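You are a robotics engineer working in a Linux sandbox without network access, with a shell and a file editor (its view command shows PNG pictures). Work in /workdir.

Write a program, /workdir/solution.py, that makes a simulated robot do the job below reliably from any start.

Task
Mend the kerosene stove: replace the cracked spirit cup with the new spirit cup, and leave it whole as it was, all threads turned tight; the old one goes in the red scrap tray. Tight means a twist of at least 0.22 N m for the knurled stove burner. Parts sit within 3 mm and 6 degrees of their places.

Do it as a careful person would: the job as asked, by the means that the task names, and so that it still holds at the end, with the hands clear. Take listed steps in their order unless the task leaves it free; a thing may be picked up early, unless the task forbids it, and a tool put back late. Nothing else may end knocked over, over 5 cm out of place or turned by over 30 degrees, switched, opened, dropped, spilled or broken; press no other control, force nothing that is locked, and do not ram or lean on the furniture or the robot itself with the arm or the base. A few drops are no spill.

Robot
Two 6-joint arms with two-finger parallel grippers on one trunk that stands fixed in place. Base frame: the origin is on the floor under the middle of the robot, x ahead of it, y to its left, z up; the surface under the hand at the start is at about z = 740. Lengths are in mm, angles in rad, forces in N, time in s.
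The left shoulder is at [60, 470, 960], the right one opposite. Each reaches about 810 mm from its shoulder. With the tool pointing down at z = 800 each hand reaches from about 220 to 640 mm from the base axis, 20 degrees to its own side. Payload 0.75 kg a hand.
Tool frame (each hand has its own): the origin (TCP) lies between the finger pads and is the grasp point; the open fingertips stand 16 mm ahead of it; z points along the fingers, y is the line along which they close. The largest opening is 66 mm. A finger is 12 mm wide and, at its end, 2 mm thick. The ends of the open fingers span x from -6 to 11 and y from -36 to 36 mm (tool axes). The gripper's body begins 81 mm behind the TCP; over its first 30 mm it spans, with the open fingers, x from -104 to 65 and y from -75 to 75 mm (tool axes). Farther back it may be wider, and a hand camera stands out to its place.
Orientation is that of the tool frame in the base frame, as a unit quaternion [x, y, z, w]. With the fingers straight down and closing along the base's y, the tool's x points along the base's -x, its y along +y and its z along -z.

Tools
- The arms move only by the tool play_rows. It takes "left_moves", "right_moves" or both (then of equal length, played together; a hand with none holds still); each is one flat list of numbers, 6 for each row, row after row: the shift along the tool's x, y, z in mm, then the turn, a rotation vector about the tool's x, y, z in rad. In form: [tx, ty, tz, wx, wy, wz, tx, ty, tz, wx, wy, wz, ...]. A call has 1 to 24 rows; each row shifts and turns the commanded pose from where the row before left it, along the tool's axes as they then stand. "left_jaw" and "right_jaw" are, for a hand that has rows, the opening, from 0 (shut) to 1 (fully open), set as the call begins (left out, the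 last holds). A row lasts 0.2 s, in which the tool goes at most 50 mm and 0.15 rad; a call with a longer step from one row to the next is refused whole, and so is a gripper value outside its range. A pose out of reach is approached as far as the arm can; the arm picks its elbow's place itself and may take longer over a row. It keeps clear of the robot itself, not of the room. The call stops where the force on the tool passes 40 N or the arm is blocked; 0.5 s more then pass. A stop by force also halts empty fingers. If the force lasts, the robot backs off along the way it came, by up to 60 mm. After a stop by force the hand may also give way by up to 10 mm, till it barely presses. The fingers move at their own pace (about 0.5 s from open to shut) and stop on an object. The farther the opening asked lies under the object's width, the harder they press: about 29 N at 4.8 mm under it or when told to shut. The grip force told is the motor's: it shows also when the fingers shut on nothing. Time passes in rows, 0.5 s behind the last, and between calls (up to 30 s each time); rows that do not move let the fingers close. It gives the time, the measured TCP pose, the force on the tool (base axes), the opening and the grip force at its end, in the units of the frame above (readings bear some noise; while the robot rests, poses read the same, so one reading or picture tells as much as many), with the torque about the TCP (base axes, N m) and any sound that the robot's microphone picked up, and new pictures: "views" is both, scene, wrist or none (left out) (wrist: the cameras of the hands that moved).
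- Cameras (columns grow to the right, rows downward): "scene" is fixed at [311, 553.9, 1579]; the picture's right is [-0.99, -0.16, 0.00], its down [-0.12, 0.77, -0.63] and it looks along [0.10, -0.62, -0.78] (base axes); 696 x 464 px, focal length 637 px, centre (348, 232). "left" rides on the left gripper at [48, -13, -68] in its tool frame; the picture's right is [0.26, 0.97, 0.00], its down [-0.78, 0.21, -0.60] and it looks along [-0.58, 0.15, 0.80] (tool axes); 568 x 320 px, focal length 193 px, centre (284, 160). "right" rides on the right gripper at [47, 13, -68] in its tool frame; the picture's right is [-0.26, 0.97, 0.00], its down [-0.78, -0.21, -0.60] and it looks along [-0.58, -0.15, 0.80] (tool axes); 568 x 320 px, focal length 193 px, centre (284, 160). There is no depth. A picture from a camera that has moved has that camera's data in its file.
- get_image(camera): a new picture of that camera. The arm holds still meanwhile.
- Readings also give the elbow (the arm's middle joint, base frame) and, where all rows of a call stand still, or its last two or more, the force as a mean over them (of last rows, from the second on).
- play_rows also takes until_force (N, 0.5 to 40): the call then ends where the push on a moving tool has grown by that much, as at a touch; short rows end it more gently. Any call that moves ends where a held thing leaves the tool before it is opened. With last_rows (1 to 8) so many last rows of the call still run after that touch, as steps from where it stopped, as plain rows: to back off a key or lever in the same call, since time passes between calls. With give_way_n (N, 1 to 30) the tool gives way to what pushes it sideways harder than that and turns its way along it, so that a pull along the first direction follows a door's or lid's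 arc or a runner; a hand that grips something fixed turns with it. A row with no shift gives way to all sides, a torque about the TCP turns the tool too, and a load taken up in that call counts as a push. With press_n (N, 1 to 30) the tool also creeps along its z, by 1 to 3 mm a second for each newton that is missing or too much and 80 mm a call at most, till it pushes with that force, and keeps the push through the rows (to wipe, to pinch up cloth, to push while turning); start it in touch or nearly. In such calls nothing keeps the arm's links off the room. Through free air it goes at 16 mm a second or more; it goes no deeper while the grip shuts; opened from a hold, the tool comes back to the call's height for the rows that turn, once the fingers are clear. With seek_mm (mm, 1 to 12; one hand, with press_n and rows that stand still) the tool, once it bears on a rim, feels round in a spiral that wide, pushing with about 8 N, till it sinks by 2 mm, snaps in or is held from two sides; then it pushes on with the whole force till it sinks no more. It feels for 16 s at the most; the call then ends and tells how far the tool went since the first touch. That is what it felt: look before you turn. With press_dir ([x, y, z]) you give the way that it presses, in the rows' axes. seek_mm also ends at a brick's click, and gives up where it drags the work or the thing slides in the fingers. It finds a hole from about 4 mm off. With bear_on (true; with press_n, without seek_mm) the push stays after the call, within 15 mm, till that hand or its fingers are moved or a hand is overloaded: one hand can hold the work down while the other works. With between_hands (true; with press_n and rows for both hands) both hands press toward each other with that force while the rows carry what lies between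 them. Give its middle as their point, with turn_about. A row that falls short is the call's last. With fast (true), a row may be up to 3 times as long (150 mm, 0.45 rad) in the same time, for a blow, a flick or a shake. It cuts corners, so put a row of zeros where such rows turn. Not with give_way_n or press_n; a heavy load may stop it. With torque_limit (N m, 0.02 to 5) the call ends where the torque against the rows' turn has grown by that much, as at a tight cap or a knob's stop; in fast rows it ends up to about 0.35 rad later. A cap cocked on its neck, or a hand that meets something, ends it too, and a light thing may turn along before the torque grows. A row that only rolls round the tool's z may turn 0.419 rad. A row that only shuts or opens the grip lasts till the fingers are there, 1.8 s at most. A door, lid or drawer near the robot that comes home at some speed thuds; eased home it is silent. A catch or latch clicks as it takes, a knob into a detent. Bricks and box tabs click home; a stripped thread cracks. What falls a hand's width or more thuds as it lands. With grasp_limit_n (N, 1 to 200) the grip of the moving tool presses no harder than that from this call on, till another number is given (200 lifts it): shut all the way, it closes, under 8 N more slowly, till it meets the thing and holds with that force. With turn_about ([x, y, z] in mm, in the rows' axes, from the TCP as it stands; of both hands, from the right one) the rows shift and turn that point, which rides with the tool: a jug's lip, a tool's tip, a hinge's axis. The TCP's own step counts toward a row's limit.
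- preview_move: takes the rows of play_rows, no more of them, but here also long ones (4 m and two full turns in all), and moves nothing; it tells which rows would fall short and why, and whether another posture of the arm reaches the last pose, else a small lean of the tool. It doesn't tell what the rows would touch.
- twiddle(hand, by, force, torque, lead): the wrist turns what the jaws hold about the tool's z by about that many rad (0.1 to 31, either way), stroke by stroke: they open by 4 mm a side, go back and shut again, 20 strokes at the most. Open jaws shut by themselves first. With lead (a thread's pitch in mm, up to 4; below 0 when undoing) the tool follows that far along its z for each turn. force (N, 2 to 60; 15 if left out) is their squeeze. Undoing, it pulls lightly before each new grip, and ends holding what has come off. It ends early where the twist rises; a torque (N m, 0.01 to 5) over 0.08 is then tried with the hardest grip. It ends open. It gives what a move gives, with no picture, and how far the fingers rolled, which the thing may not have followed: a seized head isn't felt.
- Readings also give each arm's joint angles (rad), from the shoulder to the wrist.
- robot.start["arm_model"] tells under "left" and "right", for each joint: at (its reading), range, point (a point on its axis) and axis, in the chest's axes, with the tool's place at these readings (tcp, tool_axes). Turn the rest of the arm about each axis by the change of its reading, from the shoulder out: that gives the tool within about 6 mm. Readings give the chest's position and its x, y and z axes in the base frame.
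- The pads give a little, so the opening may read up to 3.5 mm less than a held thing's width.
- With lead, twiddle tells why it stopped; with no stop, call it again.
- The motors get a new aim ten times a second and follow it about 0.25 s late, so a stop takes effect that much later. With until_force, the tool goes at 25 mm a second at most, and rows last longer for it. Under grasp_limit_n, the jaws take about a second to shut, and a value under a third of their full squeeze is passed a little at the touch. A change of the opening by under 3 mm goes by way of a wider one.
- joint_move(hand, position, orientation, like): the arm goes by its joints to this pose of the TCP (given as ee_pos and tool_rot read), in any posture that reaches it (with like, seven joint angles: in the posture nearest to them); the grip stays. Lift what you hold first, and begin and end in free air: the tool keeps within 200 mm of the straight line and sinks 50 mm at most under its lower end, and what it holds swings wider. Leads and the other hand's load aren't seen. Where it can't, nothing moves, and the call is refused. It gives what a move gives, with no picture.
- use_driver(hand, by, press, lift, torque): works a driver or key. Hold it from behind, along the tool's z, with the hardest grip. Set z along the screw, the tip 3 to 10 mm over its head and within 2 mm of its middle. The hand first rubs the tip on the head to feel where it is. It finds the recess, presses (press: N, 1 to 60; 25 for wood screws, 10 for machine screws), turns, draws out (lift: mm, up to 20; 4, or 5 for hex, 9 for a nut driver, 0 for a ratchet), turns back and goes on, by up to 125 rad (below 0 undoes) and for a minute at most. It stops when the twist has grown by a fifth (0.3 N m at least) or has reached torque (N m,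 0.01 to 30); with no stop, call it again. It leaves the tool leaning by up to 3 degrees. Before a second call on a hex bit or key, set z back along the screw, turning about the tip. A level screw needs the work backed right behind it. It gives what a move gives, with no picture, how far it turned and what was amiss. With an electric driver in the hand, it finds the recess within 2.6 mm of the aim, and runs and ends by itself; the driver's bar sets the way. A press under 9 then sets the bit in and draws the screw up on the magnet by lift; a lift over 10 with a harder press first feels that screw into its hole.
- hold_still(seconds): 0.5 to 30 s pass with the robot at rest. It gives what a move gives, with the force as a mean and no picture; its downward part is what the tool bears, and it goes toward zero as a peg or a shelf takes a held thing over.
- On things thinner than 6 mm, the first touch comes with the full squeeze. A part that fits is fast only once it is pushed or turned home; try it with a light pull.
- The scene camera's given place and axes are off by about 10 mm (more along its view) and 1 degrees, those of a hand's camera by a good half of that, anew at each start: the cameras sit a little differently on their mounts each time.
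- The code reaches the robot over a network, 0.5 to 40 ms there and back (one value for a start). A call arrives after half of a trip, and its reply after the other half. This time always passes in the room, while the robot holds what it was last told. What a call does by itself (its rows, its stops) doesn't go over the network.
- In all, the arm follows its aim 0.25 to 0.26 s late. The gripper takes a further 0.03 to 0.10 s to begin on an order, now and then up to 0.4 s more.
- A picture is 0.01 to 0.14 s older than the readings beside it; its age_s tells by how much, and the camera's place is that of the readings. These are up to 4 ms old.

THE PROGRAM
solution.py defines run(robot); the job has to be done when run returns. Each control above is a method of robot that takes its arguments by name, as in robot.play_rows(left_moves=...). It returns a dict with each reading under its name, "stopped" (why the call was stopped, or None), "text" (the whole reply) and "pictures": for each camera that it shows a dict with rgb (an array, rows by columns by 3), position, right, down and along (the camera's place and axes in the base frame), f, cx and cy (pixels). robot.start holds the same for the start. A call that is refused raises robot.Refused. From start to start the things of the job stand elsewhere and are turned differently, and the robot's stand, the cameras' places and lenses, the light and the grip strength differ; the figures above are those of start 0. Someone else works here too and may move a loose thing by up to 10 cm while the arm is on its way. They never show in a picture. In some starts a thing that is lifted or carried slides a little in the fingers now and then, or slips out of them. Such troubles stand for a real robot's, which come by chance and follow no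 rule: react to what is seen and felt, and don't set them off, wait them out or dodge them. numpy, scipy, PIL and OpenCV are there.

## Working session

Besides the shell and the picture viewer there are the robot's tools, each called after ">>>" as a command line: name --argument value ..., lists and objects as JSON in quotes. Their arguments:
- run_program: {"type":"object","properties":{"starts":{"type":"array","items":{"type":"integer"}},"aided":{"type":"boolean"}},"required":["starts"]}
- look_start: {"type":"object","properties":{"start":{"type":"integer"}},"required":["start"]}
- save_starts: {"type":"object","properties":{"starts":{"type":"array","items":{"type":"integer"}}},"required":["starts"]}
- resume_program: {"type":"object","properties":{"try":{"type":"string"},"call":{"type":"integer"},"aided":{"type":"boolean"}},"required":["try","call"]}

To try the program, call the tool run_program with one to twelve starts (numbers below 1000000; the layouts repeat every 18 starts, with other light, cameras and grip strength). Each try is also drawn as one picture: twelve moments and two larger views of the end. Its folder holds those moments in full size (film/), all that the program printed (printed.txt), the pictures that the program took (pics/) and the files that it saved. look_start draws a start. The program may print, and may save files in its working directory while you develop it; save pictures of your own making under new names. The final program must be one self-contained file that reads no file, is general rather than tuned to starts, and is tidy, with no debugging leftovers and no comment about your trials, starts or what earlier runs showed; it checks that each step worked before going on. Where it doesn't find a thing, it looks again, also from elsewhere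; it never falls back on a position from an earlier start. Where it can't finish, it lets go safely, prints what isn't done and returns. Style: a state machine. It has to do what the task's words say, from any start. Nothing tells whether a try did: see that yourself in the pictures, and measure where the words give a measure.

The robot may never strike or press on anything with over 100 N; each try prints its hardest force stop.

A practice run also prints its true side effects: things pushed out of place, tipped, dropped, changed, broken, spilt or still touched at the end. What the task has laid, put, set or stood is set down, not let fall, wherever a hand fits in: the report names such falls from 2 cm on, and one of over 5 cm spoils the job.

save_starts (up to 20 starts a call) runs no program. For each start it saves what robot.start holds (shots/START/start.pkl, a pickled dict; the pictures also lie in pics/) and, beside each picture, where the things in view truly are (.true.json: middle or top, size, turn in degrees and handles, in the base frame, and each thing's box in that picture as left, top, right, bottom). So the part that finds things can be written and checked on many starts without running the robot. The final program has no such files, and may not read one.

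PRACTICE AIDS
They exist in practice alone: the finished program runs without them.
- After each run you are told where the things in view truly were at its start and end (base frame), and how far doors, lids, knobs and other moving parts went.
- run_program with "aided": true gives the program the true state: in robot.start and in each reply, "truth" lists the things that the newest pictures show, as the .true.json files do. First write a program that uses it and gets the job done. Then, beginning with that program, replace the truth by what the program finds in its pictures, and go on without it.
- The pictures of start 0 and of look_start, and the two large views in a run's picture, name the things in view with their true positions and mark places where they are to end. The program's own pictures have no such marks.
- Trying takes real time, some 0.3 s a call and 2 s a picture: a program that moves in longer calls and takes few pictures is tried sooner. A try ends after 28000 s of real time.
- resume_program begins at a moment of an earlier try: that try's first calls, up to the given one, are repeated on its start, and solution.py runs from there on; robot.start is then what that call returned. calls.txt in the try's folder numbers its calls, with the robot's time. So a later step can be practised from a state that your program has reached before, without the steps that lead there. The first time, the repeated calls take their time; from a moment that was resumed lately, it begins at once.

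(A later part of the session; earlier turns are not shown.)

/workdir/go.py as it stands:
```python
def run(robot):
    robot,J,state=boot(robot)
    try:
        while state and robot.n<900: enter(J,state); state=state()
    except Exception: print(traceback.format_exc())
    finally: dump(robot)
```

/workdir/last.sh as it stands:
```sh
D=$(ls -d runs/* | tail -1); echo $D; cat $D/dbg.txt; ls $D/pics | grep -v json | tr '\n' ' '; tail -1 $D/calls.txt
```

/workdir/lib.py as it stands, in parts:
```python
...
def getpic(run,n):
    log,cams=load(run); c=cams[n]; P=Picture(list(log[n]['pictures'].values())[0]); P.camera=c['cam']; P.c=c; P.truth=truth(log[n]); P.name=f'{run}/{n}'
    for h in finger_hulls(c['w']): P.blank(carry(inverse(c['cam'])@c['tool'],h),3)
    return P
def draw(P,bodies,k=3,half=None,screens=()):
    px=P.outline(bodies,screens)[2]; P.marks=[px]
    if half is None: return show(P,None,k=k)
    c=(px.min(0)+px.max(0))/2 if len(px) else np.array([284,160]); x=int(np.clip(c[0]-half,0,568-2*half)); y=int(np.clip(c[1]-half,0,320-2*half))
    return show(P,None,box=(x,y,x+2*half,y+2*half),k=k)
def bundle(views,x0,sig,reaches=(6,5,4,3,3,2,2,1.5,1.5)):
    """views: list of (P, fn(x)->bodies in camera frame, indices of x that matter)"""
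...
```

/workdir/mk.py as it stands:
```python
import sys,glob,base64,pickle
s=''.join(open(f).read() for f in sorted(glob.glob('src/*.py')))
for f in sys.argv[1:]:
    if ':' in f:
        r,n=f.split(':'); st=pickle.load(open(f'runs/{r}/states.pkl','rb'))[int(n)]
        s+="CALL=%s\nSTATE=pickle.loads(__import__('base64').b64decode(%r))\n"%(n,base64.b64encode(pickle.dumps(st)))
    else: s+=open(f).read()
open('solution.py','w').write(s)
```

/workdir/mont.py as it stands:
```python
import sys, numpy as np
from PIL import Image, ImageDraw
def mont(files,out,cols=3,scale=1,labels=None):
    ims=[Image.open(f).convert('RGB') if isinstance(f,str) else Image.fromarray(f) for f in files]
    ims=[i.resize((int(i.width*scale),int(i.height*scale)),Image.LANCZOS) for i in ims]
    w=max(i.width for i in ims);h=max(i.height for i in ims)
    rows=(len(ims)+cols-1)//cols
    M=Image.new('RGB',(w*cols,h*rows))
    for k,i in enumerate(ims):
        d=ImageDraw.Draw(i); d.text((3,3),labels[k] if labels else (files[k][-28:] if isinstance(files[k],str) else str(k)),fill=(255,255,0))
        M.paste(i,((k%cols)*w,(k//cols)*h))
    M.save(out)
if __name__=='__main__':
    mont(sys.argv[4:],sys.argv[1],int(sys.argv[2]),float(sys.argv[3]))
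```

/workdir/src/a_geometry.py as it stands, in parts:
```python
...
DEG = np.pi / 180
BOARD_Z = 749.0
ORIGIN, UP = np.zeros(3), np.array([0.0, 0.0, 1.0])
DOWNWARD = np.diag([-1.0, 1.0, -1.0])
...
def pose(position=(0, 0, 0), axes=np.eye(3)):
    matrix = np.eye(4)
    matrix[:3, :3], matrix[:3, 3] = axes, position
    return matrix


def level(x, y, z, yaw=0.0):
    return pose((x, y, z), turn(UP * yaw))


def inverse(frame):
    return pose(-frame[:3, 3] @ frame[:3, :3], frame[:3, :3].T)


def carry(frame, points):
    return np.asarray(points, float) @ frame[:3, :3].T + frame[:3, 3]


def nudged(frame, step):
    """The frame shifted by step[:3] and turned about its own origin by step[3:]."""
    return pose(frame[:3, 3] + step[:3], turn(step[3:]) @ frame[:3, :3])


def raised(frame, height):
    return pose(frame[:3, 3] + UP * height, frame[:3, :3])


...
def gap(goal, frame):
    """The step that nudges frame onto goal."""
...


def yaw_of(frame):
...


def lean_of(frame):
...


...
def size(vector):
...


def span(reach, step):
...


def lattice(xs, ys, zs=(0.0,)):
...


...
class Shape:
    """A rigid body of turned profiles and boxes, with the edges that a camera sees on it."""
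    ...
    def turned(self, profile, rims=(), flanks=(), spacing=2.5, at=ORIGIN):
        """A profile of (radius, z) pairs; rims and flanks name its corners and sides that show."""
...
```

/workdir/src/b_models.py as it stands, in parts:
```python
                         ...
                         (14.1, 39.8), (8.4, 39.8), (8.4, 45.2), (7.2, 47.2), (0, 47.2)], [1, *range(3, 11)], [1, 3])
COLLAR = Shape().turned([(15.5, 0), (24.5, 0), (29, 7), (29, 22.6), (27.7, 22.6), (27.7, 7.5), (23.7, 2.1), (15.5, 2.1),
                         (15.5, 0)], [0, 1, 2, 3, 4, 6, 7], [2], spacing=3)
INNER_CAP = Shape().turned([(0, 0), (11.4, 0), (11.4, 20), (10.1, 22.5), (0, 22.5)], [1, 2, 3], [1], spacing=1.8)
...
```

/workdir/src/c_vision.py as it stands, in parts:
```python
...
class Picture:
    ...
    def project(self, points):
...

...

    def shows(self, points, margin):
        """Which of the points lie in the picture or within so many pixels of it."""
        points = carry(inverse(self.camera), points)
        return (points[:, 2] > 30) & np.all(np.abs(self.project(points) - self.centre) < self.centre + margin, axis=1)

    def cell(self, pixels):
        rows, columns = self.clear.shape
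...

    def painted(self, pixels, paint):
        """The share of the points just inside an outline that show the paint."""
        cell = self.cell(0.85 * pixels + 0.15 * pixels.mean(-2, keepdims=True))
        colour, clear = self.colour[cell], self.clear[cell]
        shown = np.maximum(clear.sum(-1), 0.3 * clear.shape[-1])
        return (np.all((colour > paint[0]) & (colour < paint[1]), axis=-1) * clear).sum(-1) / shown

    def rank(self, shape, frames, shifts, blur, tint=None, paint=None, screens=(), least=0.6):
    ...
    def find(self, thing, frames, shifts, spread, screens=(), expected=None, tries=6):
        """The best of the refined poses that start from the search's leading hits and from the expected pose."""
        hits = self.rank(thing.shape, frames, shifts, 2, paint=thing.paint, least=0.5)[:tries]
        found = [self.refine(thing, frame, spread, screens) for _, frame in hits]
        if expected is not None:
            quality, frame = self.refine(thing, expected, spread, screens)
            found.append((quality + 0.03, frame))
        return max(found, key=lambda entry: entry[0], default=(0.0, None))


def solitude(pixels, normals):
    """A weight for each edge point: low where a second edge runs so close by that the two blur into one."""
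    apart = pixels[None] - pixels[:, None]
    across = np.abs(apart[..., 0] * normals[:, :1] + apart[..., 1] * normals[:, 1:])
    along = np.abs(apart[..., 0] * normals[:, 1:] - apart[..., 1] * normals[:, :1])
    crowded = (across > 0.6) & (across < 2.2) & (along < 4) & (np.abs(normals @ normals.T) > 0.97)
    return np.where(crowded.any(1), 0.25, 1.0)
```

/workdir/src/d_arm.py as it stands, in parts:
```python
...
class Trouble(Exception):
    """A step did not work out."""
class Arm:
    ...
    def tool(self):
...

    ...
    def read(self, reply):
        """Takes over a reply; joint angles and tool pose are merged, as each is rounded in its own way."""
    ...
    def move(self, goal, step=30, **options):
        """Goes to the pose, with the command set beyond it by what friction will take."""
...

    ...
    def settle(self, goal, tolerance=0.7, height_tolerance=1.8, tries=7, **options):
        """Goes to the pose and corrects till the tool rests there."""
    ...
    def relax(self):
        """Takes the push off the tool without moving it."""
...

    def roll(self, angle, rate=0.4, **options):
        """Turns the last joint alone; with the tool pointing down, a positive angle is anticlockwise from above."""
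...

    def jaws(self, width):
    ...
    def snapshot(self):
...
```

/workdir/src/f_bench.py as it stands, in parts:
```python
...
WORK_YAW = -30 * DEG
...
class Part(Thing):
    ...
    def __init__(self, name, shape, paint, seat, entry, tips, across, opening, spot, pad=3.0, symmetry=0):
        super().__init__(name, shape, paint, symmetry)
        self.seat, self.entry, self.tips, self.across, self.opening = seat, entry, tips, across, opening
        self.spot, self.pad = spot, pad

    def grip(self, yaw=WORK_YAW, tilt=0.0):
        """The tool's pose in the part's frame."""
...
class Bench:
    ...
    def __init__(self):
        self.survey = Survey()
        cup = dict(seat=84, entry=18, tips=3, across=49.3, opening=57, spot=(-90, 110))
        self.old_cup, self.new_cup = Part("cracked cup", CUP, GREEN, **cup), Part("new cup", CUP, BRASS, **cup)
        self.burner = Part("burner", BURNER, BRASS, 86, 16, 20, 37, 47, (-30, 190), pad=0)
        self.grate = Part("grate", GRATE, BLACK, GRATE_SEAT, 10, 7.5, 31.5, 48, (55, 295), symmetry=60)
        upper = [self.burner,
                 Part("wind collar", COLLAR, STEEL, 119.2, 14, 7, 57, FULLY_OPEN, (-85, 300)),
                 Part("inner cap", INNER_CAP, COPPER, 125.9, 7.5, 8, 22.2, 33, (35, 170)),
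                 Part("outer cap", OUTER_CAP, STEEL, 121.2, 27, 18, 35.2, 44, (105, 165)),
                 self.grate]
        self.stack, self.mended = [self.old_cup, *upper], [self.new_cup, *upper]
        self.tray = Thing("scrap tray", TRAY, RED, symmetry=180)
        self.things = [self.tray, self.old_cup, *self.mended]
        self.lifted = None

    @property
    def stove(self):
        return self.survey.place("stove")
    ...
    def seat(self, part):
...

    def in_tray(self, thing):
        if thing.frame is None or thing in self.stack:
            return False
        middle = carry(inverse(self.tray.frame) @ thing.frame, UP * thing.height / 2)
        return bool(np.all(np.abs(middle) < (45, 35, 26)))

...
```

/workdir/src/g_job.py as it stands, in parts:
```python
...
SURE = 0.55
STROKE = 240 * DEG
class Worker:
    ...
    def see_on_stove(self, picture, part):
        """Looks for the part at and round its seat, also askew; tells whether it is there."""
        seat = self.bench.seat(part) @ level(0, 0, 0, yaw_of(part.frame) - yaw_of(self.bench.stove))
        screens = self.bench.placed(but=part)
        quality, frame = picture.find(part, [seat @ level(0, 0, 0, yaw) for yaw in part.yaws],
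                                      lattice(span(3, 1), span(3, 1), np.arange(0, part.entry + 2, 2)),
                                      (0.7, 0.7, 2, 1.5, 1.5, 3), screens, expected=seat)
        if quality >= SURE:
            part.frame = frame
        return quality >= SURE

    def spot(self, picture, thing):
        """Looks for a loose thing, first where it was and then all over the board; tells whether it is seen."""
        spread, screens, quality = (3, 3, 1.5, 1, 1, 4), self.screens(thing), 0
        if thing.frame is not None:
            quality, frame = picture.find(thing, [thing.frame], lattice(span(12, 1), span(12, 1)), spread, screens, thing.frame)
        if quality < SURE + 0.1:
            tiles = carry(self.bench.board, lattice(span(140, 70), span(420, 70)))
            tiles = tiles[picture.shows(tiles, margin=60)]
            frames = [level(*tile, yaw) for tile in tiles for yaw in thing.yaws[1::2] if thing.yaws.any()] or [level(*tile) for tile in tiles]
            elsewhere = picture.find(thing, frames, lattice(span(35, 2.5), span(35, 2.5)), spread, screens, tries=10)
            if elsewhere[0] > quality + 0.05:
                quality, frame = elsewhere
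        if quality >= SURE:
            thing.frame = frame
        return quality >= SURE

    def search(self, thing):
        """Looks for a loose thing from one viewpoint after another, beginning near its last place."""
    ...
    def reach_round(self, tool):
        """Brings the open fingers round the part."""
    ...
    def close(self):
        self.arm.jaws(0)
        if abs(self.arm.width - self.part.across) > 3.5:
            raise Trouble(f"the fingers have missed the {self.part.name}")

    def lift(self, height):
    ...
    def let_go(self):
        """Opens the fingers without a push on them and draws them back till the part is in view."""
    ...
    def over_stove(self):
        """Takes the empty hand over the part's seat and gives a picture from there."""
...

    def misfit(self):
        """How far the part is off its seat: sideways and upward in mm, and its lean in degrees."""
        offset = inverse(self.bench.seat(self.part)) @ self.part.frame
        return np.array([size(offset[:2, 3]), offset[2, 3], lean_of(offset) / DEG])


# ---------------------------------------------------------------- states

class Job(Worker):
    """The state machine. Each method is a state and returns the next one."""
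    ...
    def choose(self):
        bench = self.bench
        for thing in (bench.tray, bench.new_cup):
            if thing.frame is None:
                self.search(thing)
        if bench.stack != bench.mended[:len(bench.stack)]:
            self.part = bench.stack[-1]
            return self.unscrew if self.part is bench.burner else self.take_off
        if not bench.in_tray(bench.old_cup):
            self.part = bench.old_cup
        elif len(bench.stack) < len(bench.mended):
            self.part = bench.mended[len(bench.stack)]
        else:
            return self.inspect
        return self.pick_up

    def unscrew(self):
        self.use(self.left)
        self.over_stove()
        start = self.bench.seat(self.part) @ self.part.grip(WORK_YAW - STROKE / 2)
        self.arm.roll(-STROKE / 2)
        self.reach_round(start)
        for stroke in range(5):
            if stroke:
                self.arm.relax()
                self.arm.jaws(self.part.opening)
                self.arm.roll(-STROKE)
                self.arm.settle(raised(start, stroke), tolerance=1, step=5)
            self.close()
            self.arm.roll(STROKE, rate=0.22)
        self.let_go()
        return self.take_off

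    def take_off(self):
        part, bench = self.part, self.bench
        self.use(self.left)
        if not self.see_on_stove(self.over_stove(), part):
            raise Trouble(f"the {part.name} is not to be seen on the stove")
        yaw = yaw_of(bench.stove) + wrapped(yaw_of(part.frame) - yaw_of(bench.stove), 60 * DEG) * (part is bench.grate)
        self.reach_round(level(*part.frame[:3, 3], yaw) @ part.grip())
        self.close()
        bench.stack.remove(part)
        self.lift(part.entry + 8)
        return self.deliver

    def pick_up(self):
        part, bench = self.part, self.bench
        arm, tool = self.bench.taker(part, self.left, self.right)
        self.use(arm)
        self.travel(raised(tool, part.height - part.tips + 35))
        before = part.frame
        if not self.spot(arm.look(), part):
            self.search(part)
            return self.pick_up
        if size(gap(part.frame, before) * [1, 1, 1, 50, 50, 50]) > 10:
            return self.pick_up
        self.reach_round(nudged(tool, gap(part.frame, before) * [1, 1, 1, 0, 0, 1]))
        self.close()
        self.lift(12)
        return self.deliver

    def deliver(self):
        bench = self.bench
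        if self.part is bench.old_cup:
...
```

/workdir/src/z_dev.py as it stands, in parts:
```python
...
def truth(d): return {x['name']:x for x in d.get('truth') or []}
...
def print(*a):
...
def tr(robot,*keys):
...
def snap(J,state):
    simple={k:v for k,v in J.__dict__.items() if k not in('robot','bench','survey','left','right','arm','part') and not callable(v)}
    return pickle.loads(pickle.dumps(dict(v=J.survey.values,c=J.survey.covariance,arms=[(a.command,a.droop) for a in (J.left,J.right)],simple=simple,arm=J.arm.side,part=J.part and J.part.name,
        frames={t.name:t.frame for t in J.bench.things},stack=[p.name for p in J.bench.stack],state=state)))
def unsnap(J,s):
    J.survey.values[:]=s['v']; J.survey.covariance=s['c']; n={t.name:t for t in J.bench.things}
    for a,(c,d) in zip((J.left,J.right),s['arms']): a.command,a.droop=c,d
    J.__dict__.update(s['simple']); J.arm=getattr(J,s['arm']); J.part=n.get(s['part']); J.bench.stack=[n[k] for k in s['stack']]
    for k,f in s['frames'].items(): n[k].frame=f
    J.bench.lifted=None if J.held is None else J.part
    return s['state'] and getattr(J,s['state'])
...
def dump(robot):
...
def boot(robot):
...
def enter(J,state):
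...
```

View /workdir/v/a.png

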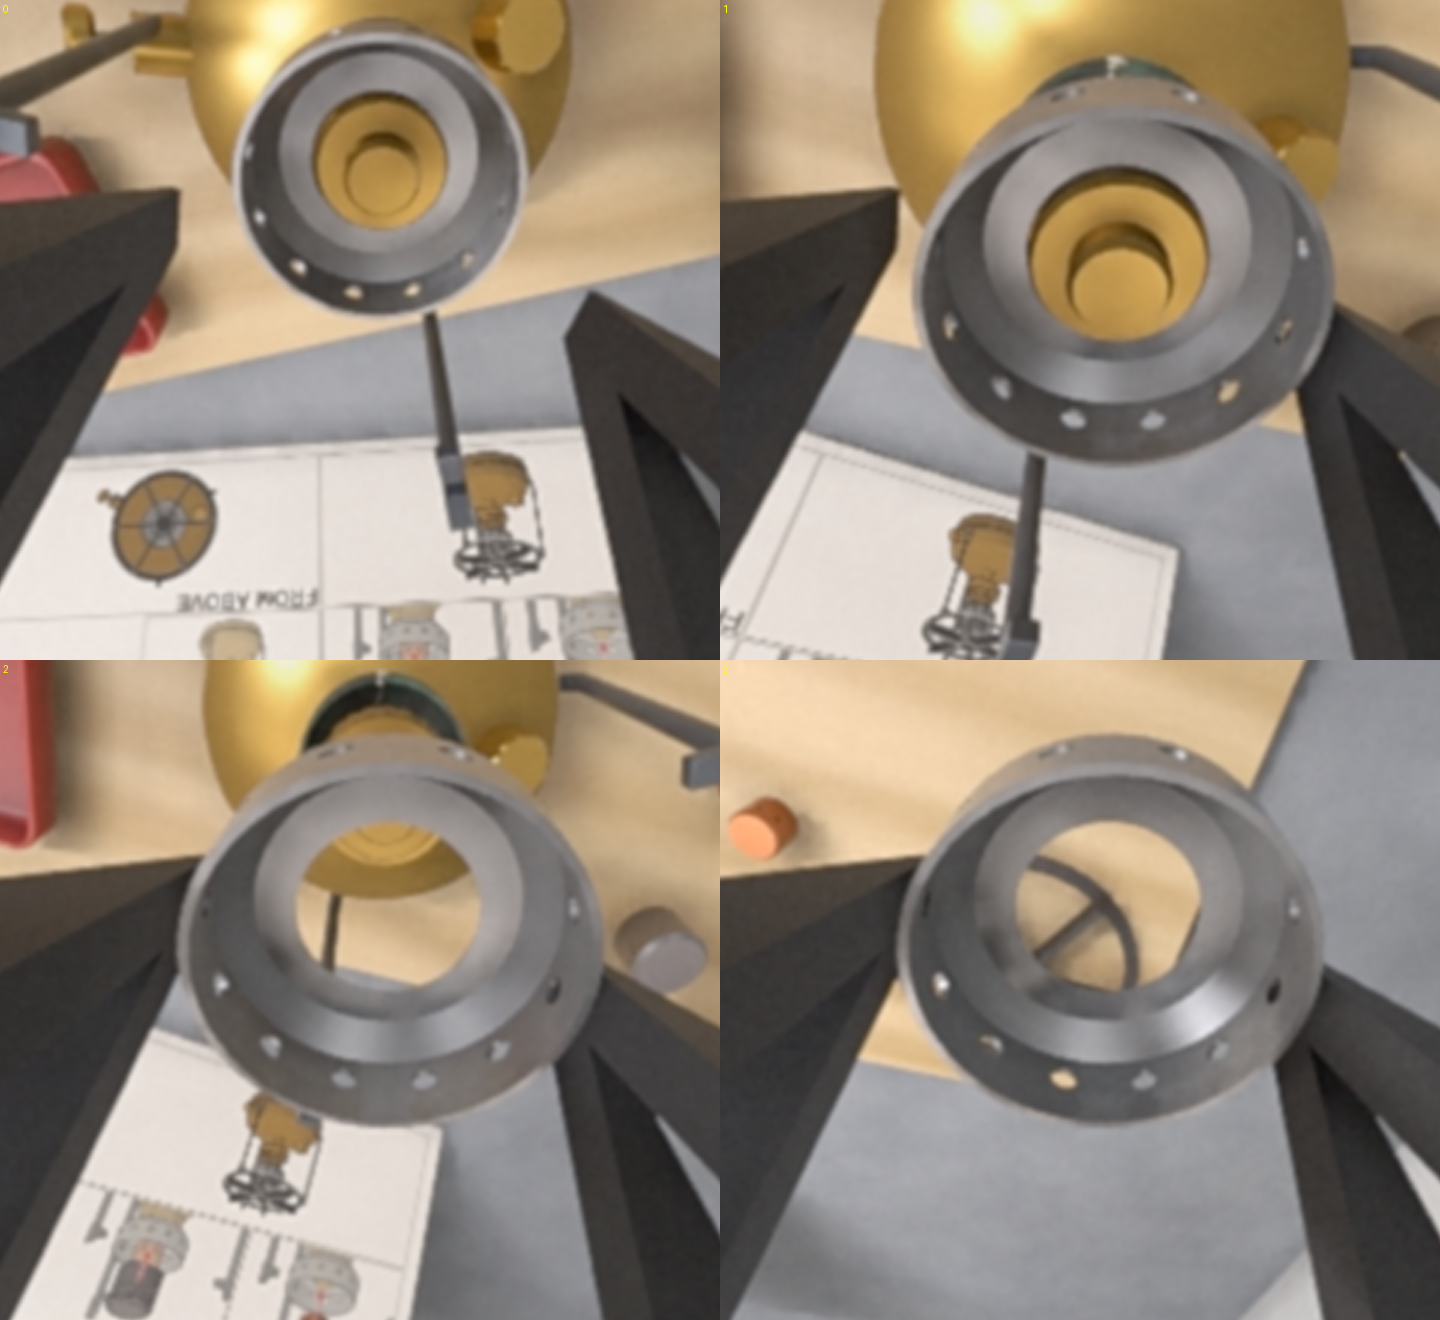

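```bash
cd /workdir && rm -f v/a.png && cat > t11.py <<'E'
from lib import *
mk=lambda p:Shape().turned([(p[0],0),(p[1],0),(p[2],p[3]),(p[2],p[4]),(p[5],p[4]),(p[5],p[6]),(p[7],p[8]),(p[0],p[8]),(p[0],0)],[0,2,3,4,5,6,7],[2],3)
p0=[15.5,24.5,29,8,23,27.7,8.5,23,2.1]; n=9
x0=list(p0); sig=[.7]*n; sig[2]=.02; sig[4]=.2; sig[3]=2; sig[6]=2; views=[]
for r,c in [(13,68),(8,23),(8,31),(8,34),(8,36)]:
    P=getpic(r,c); k=len(x0); x0+=[0]*6
    if c not in (34,36):
        t=[v for q,v in P.truth.items() if 'collar' in q][0]['centre']
        F=level(t[0]+.64,t[1]-11.2,BOARD_Z+119.2); sig+=[1,1,1,.005,.005,1e-5]
    else: F=P.c['tool']@pose((3,0,16+129-119),DOWNWARD); sig+=[1,.3,1.5,.01,.01,1e-5]
    views.append((P,lambda x,P=P,F=F,k=k:[(mk(x[:n]),inverse(P.camera)@nudged(F,x[k:k+6]))],list(range(n))+list(range(k,k+5))))
x,s=bundle(views,np.array(x0,float),np.array(sig),reaches=(4,3,3,2,2,1.5,1.5,1.5)); print(x[:n],s[:n]); print(x[n:].reshape(-1,6)[:,:5]*[1,1,1,57,57])
mont([draw(P,fn(x),4,85) for P,fn,_ in (views[0],views[2],views[3],views[4])],'v/a.png',2)
E
python3 t11.py
```

```text
13/68:230/282:0.28 8/23:238/281:0.25 8/31:223/264:0.25 8/34:202/239:0.25 8/36:202/239:0.27
[15.49 24.5  29.    7.22 23.1  27.67  7.82 22.52  1.64] [0.04 0.7  0.02 0.38 0.17 0.04 0.19 0.04 0.21]
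[[ 0.09 -0.25  0.86 -0.02  0.07]
 [ 0.43  0.31  0.97  0.04  0.04]
 [ 0.71  0.56  0.83  0.04  0.01]
 [-0.08  0.18  2.08  0.49  0.01]
 [-0.15  0.22  2.05  0.46  0.03]]
```

View /workdir/v/a.png

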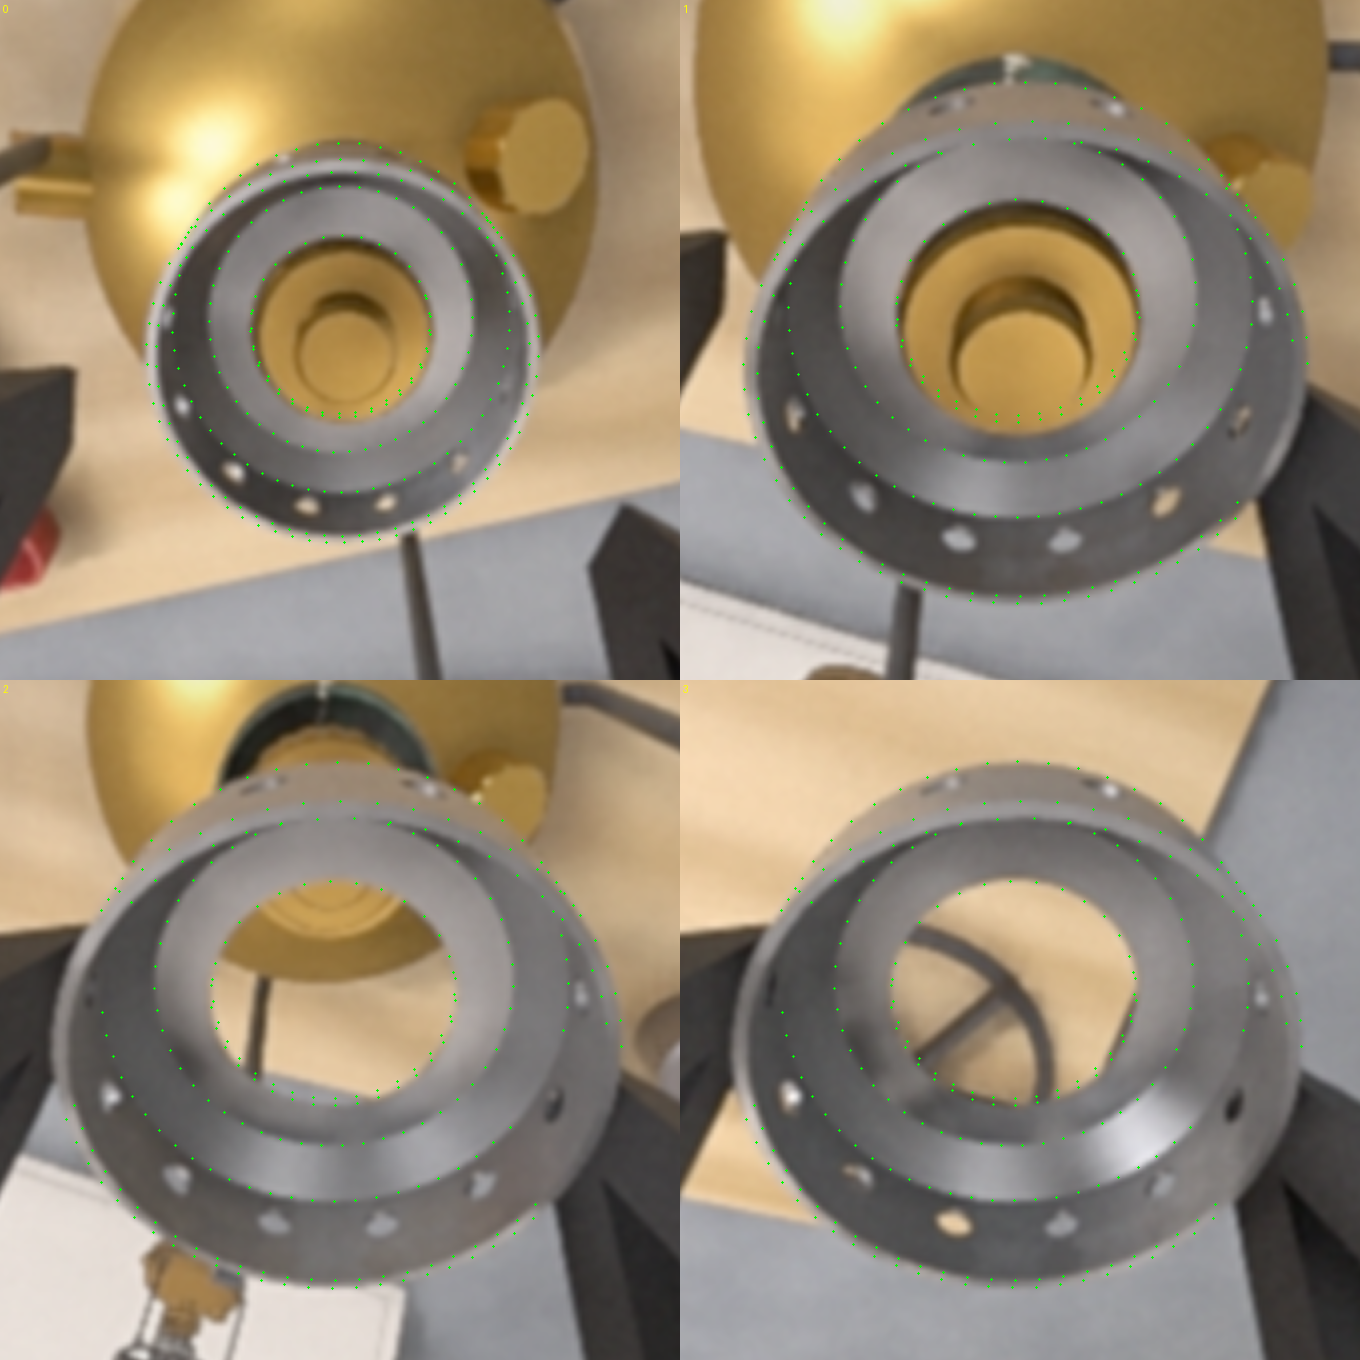

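```bash
cd /workdir && python3 - <<'E'
import re
def sub(f,a,b):
    s=open(f).read(); assert s.count(a)==1,(f,a,s.count(a)); open(f,'w').write(s.replace(a,b))
sub('src/b_models.py','''COLLAR = Shape().turned([(15.5, 0), (24.5, 0), (29, 7), (29, 22.6), (27.7, 22.6), (27.7, 7.5), (23.7, 2.1), (15.5, 2.1),
                         (15.5, 0)], [0, 1, 2, 3, 4, 6, 7], [2], spacing=3)''','''COLLAR = Shape().turned([(15.6, 0), (23.3, 0), (29.2, 7.2), (29.2, 23.2), (27.9, 23.2), (27.9, 7.9), (22.7, 1.7),
                         (15.6, 1.7), (15.6, 0)], range(8), [2], spacing=3)''')
sub('src/f_bench.py','GRATE_SEAT, 10, 7.5, 31.5, 48','GRATE_SEAT, 10, 8.5, 32, 48')
sub('src/f_bench.py','119.2, 14, 7, 57,','119.2, 14, 9.5, 57,')
sub('src/c_vision.py','''    def shows(self, points, margin):
        """Which of the points lie in the picture or within so many pixels of it."""
        points = carry(inverse(self.camera), points)
        return (points[:, 2] > 30) & np.all(np.abs(self.project(points) - self.centre) < self.centre + margin, axis=1)

''','')
sub('src/c_vision.py','''    def painted(self, pixels, paint):
        """The share of the points just inside an outline that show the paint."""
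        cell = self.cell(0.85 * pixels + 0.15 * pixels.mean(-2, keepdims=True))
        colour, clear = self.colour[cell], self.clear[cell]
        shown = np.maximum(clear.sum(-1), 0.3 * clear.shape[-1])
        return (np.all((colour > paint[0]) & (colour < paint[1]), axis=-1) * clear).sum(-1) / shown
''','''    def shows(self, pixels, paint):
        cell = self.cell(pixels)
        return np.all((self.colour[cell] > paint[0]) & (self.colour[cell] < paint[1]), axis=-1) * self.clear[cell]

    def painted(self, pixels, paint):
        """The share of the points just inside an outline that show the paint."""
        inside = 0.85 * pixels + 0.15 * pixels.mean(-2, keepdims=True)
        clear = self.clear[self.cell(inside)]
        return self.shows(inside, paint).sum(-1) / np.maximum(clear.sum(-1), 0.3 * clear.shape[-1])
''')
sub('src/c_vision.py','''        return max(found, key=lambda entry: entry[0], default=(0.0, None))
''','''        return max(found, key=lambda entry: entry[0], default=(0.0, None))

    def scan(self, thing, board, spread, screens):
        """Finds the thing anywhere on the board; only tiles that show enough of its paint are searched."""
        shifts, frames = lattice(span(35, 2.5), span(35, 2.5)), []
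        for tile in carry(board, lattice(span(140, 70), span(420, 70))):
            pixels = self.project(carry(inverse(self.camera), tile + UP * thing.height / 2 + shifts))
            if self.shows(pixels, thing.paint).sum() * 2.5 ** 2 > 0.25 * min(thing.radius, 40) ** 2:
                frames += [level(*tile, yaw) for yaw in thing.yaws[::2]]
        return self.find(thing, frames, shifts, spread, screens, tries=10)
''')
s=open('src/g_job.py').read()
a=s.index("            tiles = carry(self.bench.board"); b=s.index("            if elsewhere[0]")
s=s[:a]+"            elsewhere = picture.scan(thing, self.bench.board, spread, screens)\n"+s[b:]
s=s.replace("> 3.5:\n            raise Trouble(f\"the fingers have missed","> 4.5:\n            raise Trouble(f\"the fingers have missed")
open('src/g_job.py','w').write(s)
E
cat > ed.py <<'E'
def sub(f,a,b):
    f='/workdir/src/'+f; s=open(f).read(); assert s.count(a)==1,(f,a,s.count(a)); open(f,'w').write(s.replace(a,b))
def between(f,a,b,new):
    f='/workdir/src/'+f; s=open(f).read(); assert s.count(a)==1,(f,a,s.count(a)); i=s.index(a); j=s.index(b,i+1) if b else len(s); open(f,'w').write(s[:i]+new+s[j:])
E
python3 mk.py 013_start0:65 go.py
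```

```text
(no output)
```

>>> resume_program --try "013_start0" --call 65 --aided true

```text
start 0: the program ran to its end; ended at 125 s after 9 calls; force stops 0; side effects: none; picture: runs/014_start0/film.png
truly, at the start (base frame, mm): new spirit cup middle [343.0, -71.0, 756.0], turned -125.0 degrees; steel wind collar middle [404.0, 130.0, 880.0], turned -90.0 degrees; perforated outer cap middle [404.0, 130.0, 886.0], turned -90.0 degrees; black pan grate middle [404.0, 130.0, 915.0], turned -90.0 degrees; knurled stove burner middle [404.0, 130.0, 859.0], turned -90.0 degrees; cracked spirit cup middle [404.0, 130.0, 840.0], turned -90.0 degrees; kero scrap top [444.0, -60.0, 753.0], turned -90.0 degrees; red scrap tray middle [444.0, -60.0, 763.0], turned -90.0 degrees; brass stove tank middle [409.0, 118.0, 833.0], turned -90.0 degrees; kerosene stove board middle [379.0, 130.0, 750.0], turned -90.0 degrees; kerosene stove leaflet middle [699.0, 23.0, 873.0], turned -100.0 degrees
truly, at the end (base frame, mm): new spirit cup middle [343.0, -71.0, 756.0], turned -125.0 degrees; steel wind collar middle [404.0, 129.0, 880.0], turned -87.0 degrees; copper inner cap middle [417.0, 297.0, 760.0], turned -89.0 degrees; perforated outer cap middle [486.0, 291.0, 765.0], turned -146.0 degrees; black pan grate middle [440.0, 425.0, 757.0], turned -74.0 degrees; knurled stove burner middle [404.0, 130.0, 859.0], turned -90.0 degrees; cracked spirit cup middle [404.0, 130.0, 840.0], turned -90.0 degrees; kero scrap top [444.0, -60.0, 753.0], turned -90.0 degrees; brass stove tank middle [408.0, 118.0, 833.0], turned -90.0 degrees; kerosene stove board middle [379.0, 130.0, 750.0], turned -90.0 degrees; red scrap tray middle [444.0,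 -60.0, 763.0], turned -90.0 degrees; kerosene stove leaflet middle [699.0, 23.0, 873.0], turned -100.0 degrees; teal pack towel middle [415.0, -612.0, 761.0], its own corners [[511.0, -531.0, 741.0], [486.0, -605.0, 741.0], [375.0, -714.0, 758.0], [432.0, -541.0, 747.0]], 22% lying open
```

```bash
cd /workdir && sh last.sh
```

```text
runs/014_start0
65 112s take_off wind collar
    learn 68 left True [121 148  35  35] [405.07 118.23  -1.07] cam [-0.   0.  -0.1  0.   0.  -0. ]
    find 68 wind collar 1 q 0.87 [405.1 117.5 868. ] lean 0.3 yaw -1.3
    settle 69 [-0.9 -0.9 -0.5 -0.1  0.2 -0.3]
    settle 71 [ 0.6  0.1  0.8  0.2 -0.3  0.4]
    close 72 56.2 28.9
    lift 73 56.6 [ 2.3 -3.2 -2.1]
73 124s deliver wind collar
73 124s put_aside wind collar
   STOP 74 stopped in row 3 (left hand): the held thing left the tool; the commanded pose is now the measured one
Traceback (most recent call last):
  File "solution.py", line 1386, in run
    while state and robot.n<900: enter(J,state); state=state()
                                                       ~~~~~^^
  File "solution.py", line 1236, in put_aside
    self.travel(raised(bench.release_pose(arm, part, self.held, place), 22))
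    ~~~~~~~~~~~^^^^^^^^^^^^^^^^^^^^^^^^^^^^^^^^^^^^^^^^^^^^^^^^^^^^^^^^^^^^^
  File "solution.py", line 1001, in travel
    self.arm.move(up, step=20, rest=0)
    ~~~~~~~~~~~~~^^^^^^^^^^^^^^^^^^^^^
  File "solution.py", line 588, in move
    self.drive(wanted - self.droop + PLAY * np.clip((wanted - self.angles) / 0.003, -1, 1), step, **options)
    ~~~~~~~~~~^^^^^^^^^^^^^^^^^^^^^^^^^^^^^^^^^^^^^^^^^^^^^^^^^^^^^^^^^^^^^^^^^^^^^^^^^^^^^^^^^^^^^^^^^^^^^^
  File "solution.py", line 579, in drive
    self.play(rows + [np.zeros(6)] * rest, **options)
    ~~~~~~~~~^^^^^^^^^^^^^^^^^^^^^^^^^^^^^^^^^^^^^^^^
  File "solution.py", line 563, in play
    raise Trouble(stop)
<run_path>.Trouble: stopped in row 3 (left hand): the held thing left the tool; the commanded pose is now the measured one

084_left.png 087_left.png 74 125.4 s play_rows
```

```bash
cd /workdir && python3 - <<'E'
from ed import *
between('g_job.py','''
    def misfit(self):''','''

# ---------------------------------------------------------------- states''','')
sub('f_bench.py','''    def in_tray(self, thing):''','''    def misfit(self, part):
        """How far the part was seen off its seat: sideways and upward in mm, and its lean in degrees."""
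        offset = inverse(self.seat(part)) @ part.frame
        return np.array([size(offset[:2, 3]), offset[2, 3], lean_of(offset) / DEG])

    def in_tray(self, thing):''')
sub('f_bench.py','''        self.spot, self.pad = spot, pad
''','''        self.spot, self.pad = spot, pad
        self.seated = True
''')
sub('f_bench.py','''        self.lifted = None

    @property''','''        self.lifted = None
        self.thread = "tight"

    @property''')
sub('g_job.py','''        if quality >= SURE:
            part.frame = frame
        return quality >= SURE

    def spot''','''        if quality >= SURE:
            part.frame = frame
            part.seated = bool(np.all(self.bench.misfit(part) < (2.2, 7 if part is self.bench.burner else 2.2, 4)))
        return quality >= SURE

    def spot''')
between('g_job.py','''        if bench.stack != bench.mended[:len(bench.stack)]:''','''        if not bench.in_tray(bench.old_cup):''','''        if bench.stack:
            self.part = bench.stack[-1]
            if bench.stack != bench.mended[:len(bench.stack)] or not self.part.seated:
                return self.unscrew if self.part is bench.burner and bench.thread != "free" else self.take_off
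            if self.part is bench.burner and bench.thread != "tight":
                return self.screw_in
''')
sub('g_job.py','''        self.let_go()
        return self.take_off
''','''        self.let_go()
        self.bench.thread = "free"
        return self.take_off
''')
between('g_job.py','''        self.let_go()
        bench.stack.append(part)
        return self.screw_in if''',None,'''        self.let_go()
        return self.locate

    def screw_in(self):
        return None

    def recover(self):
        """After trouble: a part that is still held is drawn back, else the hand is freed."""
        arm, part = self.arm, self.part
        if self.held is not None and arm.width > part.across - 8:
            arm.move(raised(arm.tool, part.entry + 10), step=5)
            return self.deliver
        self.let_go()
        return self.locate

    def locate(self):
        """Finds out where the part that the hand has left has come to rest."""
        part, bench = self.part, self.bench
        if part in bench.stack:
            bench.stack.remove(part)
        if size(gap(bench.stove, part.frame)[:2]) < 75 and self.see_on_stove(self.over_stove(), part):
            bench.stack.append(part)
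        else:
            part.frame = level(*part.frame[:2, 3], BOARD_Z, yaw_of(part.frame))
            self.search(part)
        return self.choose

    def inspect(self):
        return None

    def report(self):
        return None
''')
sub('z_dev.py',"state=state)))","state=state,thread=J.bench.thread,seated={t.name:getattr(t,'seated',1) for t in J.bench.things})))")
sub('z_dev.py',"    J.bench.lifted=None if","    J.bench.thread=s.get('thread','tight')\n    for k,f in s.get('seated',{}).items(): n[k].seated=f\n    J.bench.lifted=None if")
E
cat > go.py <<'E'
def run(robot):
    robot,J,state=boot(robot); troubles=0
    try:
        while state and robot.n<900:
            enter(J,state)
            try: state=state()
            except Trouble as e:
                print('  TROUBLE',e); tr(robot,J.part.name.split()[-1]); troubles+=1; state=J.recover
                if troubles>2: break
    except Exception: print(traceback.format_exc())
    finally: dump(robot)
E
python3 mk.py 013_start0:65 go.py
```

```text
(no output)
```

>>> resume_program --try "013_start0" --call 65 --aided true

```text
start 0: the program ran to its end; ended at 456 s after 216 calls; force stops 0; side effects: none; picture: runs/015_start0/film.png
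truly, at the start (base frame, mm): new spirit cup middle [343.0, -71.0, 756.0], turned -125.0 degrees; steel wind collar middle [404.0, 130.0, 880.0], turned -90.0 degrees; perforated outer cap middle [404.0, 130.0, 886.0], turned -90.0 degrees; black pan grate middle [404.0, 130.0, 915.0], turned -90.0 degrees; knurled stove burner middle [404.0, 130.0, 859.0], turned -90.0 degrees; cracked spirit cup middle [404.0, 130.0, 840.0], turned -90.0 degrees; kero scrap top [444.0, -60.0, 753.0], turned -90.0 degrees; red scrap tray middle [444.0, -60.0, 763.0], turned -90.0 degrees; brass stove tank middle [409.0, 118.0, 833.0], turned -90.0 degrees; kerosene stove board middle [379.0, 130.0, 750.0], turned -90.0 degrees; kerosene stove leaflet middle [699.0, 23.0, 873.0], turned -100.0 degrees
truly, at the end (base frame, mm): new spirit cup middle [402.0, 130.0, 840.0], turned -131.0 degrees; copper inner cap middle [417.0, 297.0, 760.0], turned -89.0 degrees; perforated outer cap middle [486.0, 291.0, 765.0], turned -146.0 degrees; black pan grate middle [440.0, 425.0, 757.0], turned -74.0 degrees; knurled stove burner middle [402.0, 131.0, 863.0], turned 29.0 degrees; cracked spirit cup middle [445.0, -57.0, 760.0], turned -55.0 degrees; kero scrap top [444.0, -60.0, 753.0], turned -90.0 degrees; brass stove tank middle [407.0, 119.0, 833.0], turned -88.0 degrees; kerosene stove board middle [379.0, 130.0, 750.0], turned -90.0 degrees; red scrap tray middle [444.0, -60.0, 763.0], turned -90.0 degrees; kerosene stove leaflet middle [699.0, 23.0, 873.0], turned -100.0 degrees; teal pack towel middle [415.0, -612.0, 761.0], its own corners [[511.0, -531.0, 741.0], [486.0, -605.0, 741.0], [375.0, -714.0, 758.0], [432.0, -541.0, 747.0]], 22% lying open
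```

```bash
cd /workdir && sh last.sh
```

```text
runs/015_start0
65 112s take_off wind collar
    learn 68 left True [122 149  35  35] [405.18 118.01  -1.09] cam [-0.1  0.  -0.2  0.   0.  -0. ]
    find 68 wind collar 1 q 0.87 [405.2 117.3 867.9] lean 0.3 yaw -1.3
    settle 70 [-0.1 -0.6  0.6 -0.1 -0.1  0. ]
    settle 74 [ 0.2  0.1  1.3  0.1 -0.3 -0.3]
    close 75 56.2 29.3
    lift 76 56.2 [-0.3 -1.3 -4.3]
76 127s deliver wind collar
76 127s put_aside wind collar
    find 80 wind collar 29 q 0.84 [ 2.9  0.3 23.7] lean 0.5 yaw -29.9
    touch 82 1.6 [-0.2  0.4 -1.6  0.2  0.2  0.2] [-6.  -0.  12.9]
    find 86 wind collar 1 q 0.90 [299.3 414.6 750.1] lean 0.1 yaw -0.3
86 141s choose wind collar
86 141s unscrew burner
    learn 90 left True [157 186  34  34] [405.04 118.11  -1.07] cam [ 0.  -0.1 -0.1 -0.  -0.  -0. ]
    settle 92 [-0.4 -0.6  1.7 -0.3  0.   0.1]
    settle 100 [ 0.7  0.3  1.9  0.1 -0.3 -0.1]
    close 101 36.7 29.3
    settle 107 [-0.2  0.6  0.5  0.3 -0.2 -0.2]
    close 108 36.7 28.9
    settle 114 [-0.  -0.5 -0.2 -0.1 -0.   0.1]
    close 115 37.1 28.6
    settle 120 [-0.5  0.  -0.8  0.   0.2 -0. ]
    close 121 36.7 28.5
    settle 126 [-0.2  0.4 -0.9  0.1  0.1 -0.1]
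    close 127 36.7 29.7
131 225s take_off burner
    learn 133 left True [146 175  34  35] [404.74 117.53   1.1 ] cam [-0.   0.   0.1  0.  -0.  -0. ]
    find 133 burner 1 q 0.83 [404.4 117.7 840.4] lean 0.2 yaw -1.3
    settle 134 [-0.6 -0.  -2.6  0.3  0.1  0.1]
    settle 138 [ 0.2 -0.1  0.   0.1 -0.3 -0. ]
    close 139 36.7 28.8
    lift 140 36.7 [ 1.9 -2.2 -4.3]
140 239s deliver burner
140 239s put_aside burner
    find 144 burner 29 q 0.85 [-0.7  0.4 36.3] lean 0.4 yaw -27.8
    touch 146 1.2 [ 0.8  0.3 -1.2 -0.  -0.3  0.1] [-0.9  0.6 10.1]
    find 150 burner 1 q 0.82 [357.2 317.5 749.9] lean 0.0 yaw -2.3
150 254s choose burner
150 254s take_off cracked cup
    learn 154 left True [140 160  29  30] [404.7  117.68   1.09] cam [-0.  -0.1 -0.1  0.   0.  -0. ]
    find 154 cracked cup 1 q 0.73 [405.  118.  832.9] lean 1.0 yaw -1.3
    settle 158 [-0.5 -0.9  3.  -0.4  0.  -0.3]
    settle 160 [-0.5 -0.4  1.1 -0.   0.   0.1]
    close 161 48.4 28.5
    lift 162 48.4 [-0.3  0.9 -4.1]
162 270s deliver cracked cup
162 270s scrap cracked cup
162 270s put_aside cracked cup
    find 166 cracked cup 29 q 0.84 [ 2.9  0.2 17.2] lean 1.0 yaw -27.8
    touch 169 -0.6 [-0.6  0.1  0.6 -0.1  0.3  0.2] [-2.7  4.   6.5]
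    find 173 cracked cup 1 q 0.77 [264.4  76.3 748.4] lean 0.5 yaw -62.5
173 286s choose cracked cup
173 286s pick_up cracked cup
    learn 178 right True [44 44 68 86] [409.68 124.27   1.49] cam [-0. -0. -0.  0. -0. -0.]
    find 181 cracked cup 1 q 0.81 [269.6  78.3 749.3] lean 0.4 yaw -62.4
    settle 188 [ 0.2  0.5  1.  -0.1  0.3 -0.2]
    settle 194 [-0.4 -0.5  1.3 -0.   0.3  0.2]
    close 195 48.4 29.1
    lift 196 48.4 [ 0.5  1.8 -4.4]
196 323s deliver cracked cup
196 323s scrap cracked cup
    find 200 cracked cup 29 q 0.76 [ 2.6 -0.  19.7] lean 0.4 yaw -30.2
    find 200 scrap tray 1 q 0.59 [452.8 -74.1 748.3] lean 0.6 yaw -0.6
    find 200 scrap tray 95 q 0.83 [449.  -63.7 749. ] lean 0.2 yaw 89.2
    touch 203 5.6 [-1.  -0.5 -5.6 -0.2  0.3 -0.1] [ 2.6  3.2 11.2]
    find 207 cracked cup 1 q 0.83 [450.  -63.2 753. ] lean 0.2 yaw 30.3
207 345s choose cracked cup
207 345s pick_up new cup
    find 210 new cup 1 q 0.89 [348.5 -76.6 748.6] lean 0.5 yaw -0.0
210 348s pick_up new cup
    find 212 new cup 1 q 0.91 [348.7 -76.3 748.6] lean 0.6 yaw 0.0
    settle 213 [-0.7  0.  -0.6 -0.   0.1 -0.4]
    settle 215 [ 0.6  0.1  1.  -0.1 -0.2  0.2]
    close 216 48.8 28.9
    lift 217 48.8 [ 0.6 -0.1 -4.2]
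217 357s deliver new cup
217 357s put_aside new cup
    find 221 new cup 29 q 0.90 [ 2.  -0.1 17.7] lean 0.8 yaw -10.4
    touch 224 0.0 [-1.   0.2 -0.   0.   0.1 -0. ] [2.2 3.8 8.6]
    find 228 new cup 1 q 0.93 [269.   68.4 749.3] lean 0.1 yaw 85.4
228 373s choose new cup
228 373s pick_up new cup
    find 233 new cup 1 q 0.65 [268.7  72.2 747.6] lean 0.6 yaw 85.5
    settle 234 [ 0.1  0.2 -0.7  0.   0.2  0.2]
    settle 235 [ 0.1  0.6 -0.   0.1  0.1  0.2]
    close 236 48.4 29.3
    lift 237 48.4 [ 0.2 -2.6 -3.9]
237 394s deliver new cup
237 394s fit new cup
    find 241 new cup 29 q 0.83 [ 2.1  0.1 18. ] lean 1.2 yaw -20.2
    learn 241 left True [ 88 106  18  18] [408.54 125.84   1.43] cam [ 0.1 -0.  -0.   0.  -0.  -0. ]
    settle 242 [ 0.3  0.3  0.4 -0.1  0.2  0.2]
    touch 246 0.6 [-0.9  0.7 -0.6  0.4  0.2  0. ] [ 0.6 -0.4 10.1]
249 414s locate new cup
    learn 253 left True [147 172  29  30] [408.48 125.72   1.4 ] cam [ 0.   0.1 -0.   0.  -0.  -0. ]
    find 253 new cup 1 q 0.84 [409.  124.9 833.3] lean 0.6 yaw -8.4
253 418s choose new cup
253 418s pick_up burner
    find 257 burner 1 q 0.81 [361.4 323.5 749.3] lean 0.5 yaw -2.3
    settle 259 [ 1.2 -0.5  0.7  0.   0.   0.2]
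    settle 260 [-0.3  0.5  0.1  0.2  0.3 -0.1]
    close 261 36.7 29.0
    lift 262 36.7 [ 0.4  0.  -4.7]
262 431s deliver burner
262 431s fit burner
    find 266 burner 29 q 0.79 [ 0.9  0.2 37.7] lean 0.2 yaw -29.8
    learn 266 left True [110 131  18  18] [408.6  125.56   1.44] cam [ 0.   0.  -0.2  0.   0.  -0. ]
    settle 274 [-1.  -0.2  0.7 -0.3  0.3 -0. ]
    touch 276 4.7 [-0.6 -0.3 -4.7  0.1  0.2  0.1] [-2.4  2.8  8.3]
279 455s locate burner
    learn 281 left True [162 209  33  34] [408.19 125.53   1.53] cam [ 0.1 -0.   0.2 -0.  -0.  -0. ]
    find 281 burner 1 q 0.83 [408.4 125.3 839.7] lean 0.3 yaw 1.2
281 456s choose burner
281 456s screw_in burner
085_left.png 088_left.png 103_left.png 110_left.png 114_left.png 165_left.png 178_left.png 184_left.png 189_left.png 202_left.png 209_left.png 215_right.png 219_right.png 239_right.png 247_right.png 250_right.png 252_right.png 262_right.png 269_right.png 275_left.png 283_left.png 296_left.png 300_left.png 310_left.png 326_left.png 281 456.0 s get_image
```

```bash
cd /workdir && cat > e11.py <<'E'
def run(robot):
    robot,J,state=boot(robot); A=J.arm
    def rep(tag):
        r=A.reply; print(tag,robot.n,'z %.1f'%(A.tool[2,3]-start[2,3]),(gap(start,A.tool)*K).round(1)[:2],'F',A.force,'T',r['left_torque'],'lag %.4f'%(A.command[5]-A.angles[5]),'q6 %.3f'%A.angles[5],'w',A.width,r['stopped'])
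    try:
        J.over_stove()
        start=raised(J.bench.seat(J.part)@J.part.grip(WORK_YAW+STROKE/2),4)
        A.roll(STROKE/2); J.reach_round(start)
        for stroke in range(7):
            if stroke:
                A.relax(); A.jaws(J.part.opening); A.snapshot(); tr(robot,'burner','tank')
                A.roll(STROKE); A.settle(raised(start,-min(stroke,4)),tolerance=1,step=5)
            enter(J,J.screw_in)
            J.close(); rep('closed')
            t=A.roll(-STROKE,rate=0.15,torque_limit=0.15); rep('rolled')
            if t: print(A.reply['text']); break
        enter(J,J.screw_in); A.snapshot(); tr(robot,'burner','tank')
    except Exception: print(traceback.format_exc())
    finally: dump(robot)
E
python3 mk.py 015_start0:281 e11.py
```

```text
(no output)
```

>>> resume_program --try "015_start0" --call 281 --aided true

```text
start 0: the program ran to its end; ended at 594 s after 70 calls; force stops 0; side effects: kero burner is still touched; picture: runs/016_start0/film.png
truly, at the start (base frame, mm): new spirit cup middle [343.0, -71.0, 756.0], turned -125.0 degrees; steel wind collar middle [404.0, 130.0, 880.0], turned -90.0 degrees; perforated outer cap middle [404.0, 130.0, 886.0], turned -90.0 degrees; black pan grate middle [404.0, 130.0, 915.0], turned -90.0 degrees; knurled stove burner middle [404.0, 130.0, 859.0], turned -90.0 degrees; cracked spirit cup middle [404.0, 130.0, 840.0], turned -90.0 degrees; kero scrap top [444.0, -60.0, 753.0], turned -90.0 degrees; red scrap tray middle [444.0, -60.0, 763.0], turned -90.0 degrees; brass stove tank middle [409.0, 118.0, 833.0], turned -90.0 degrees; kerosene stove board middle [379.0, 130.0, 750.0], turned -90.0 degrees; kerosene stove leaflet middle [699.0, 23.0,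 873.0], turned -100.0 degrees
truly, at the end (base frame, mm): new spirit cup middle [409.0, 139.0, 840.0], turned 29.0 degrees; copper inner cap middle [417.0, 297.0, 760.0], turned -89.0 degrees; perforated outer cap middle [486.0, 291.0, 765.0], turned -146.0 degrees; knurled stove burner middle [409.0, 138.0, 859.0], turned 163.0 degrees; cracked spirit cup middle [443.0, -58.0, 760.0], turned -56.0 degrees; kero scrap top [444.0, -60.0, 753.0], turned -90.0 degrees; brass stove tank middle [408.0, 151.0, 833.0], turned 72.0 degrees; kerosene stove board middle [379.0, 130.0, 750.0], turned -90.0 degrees; red scrap tray middle [444.0, -60.0, 763.0], turned -90.0 degrees; kerosene stove leaflet middle [699.0, 23.0, 873.0], turned -100.0 degrees; teal pack towel middle [415.0, -612.0, 761.0], its own corners [[511.0, -531.0, 741.0], [486.0, -605.0, 741.0], [375.0, -714.0, 758.0], [432.0, -541.0, 747.0]], 22% lying open
```

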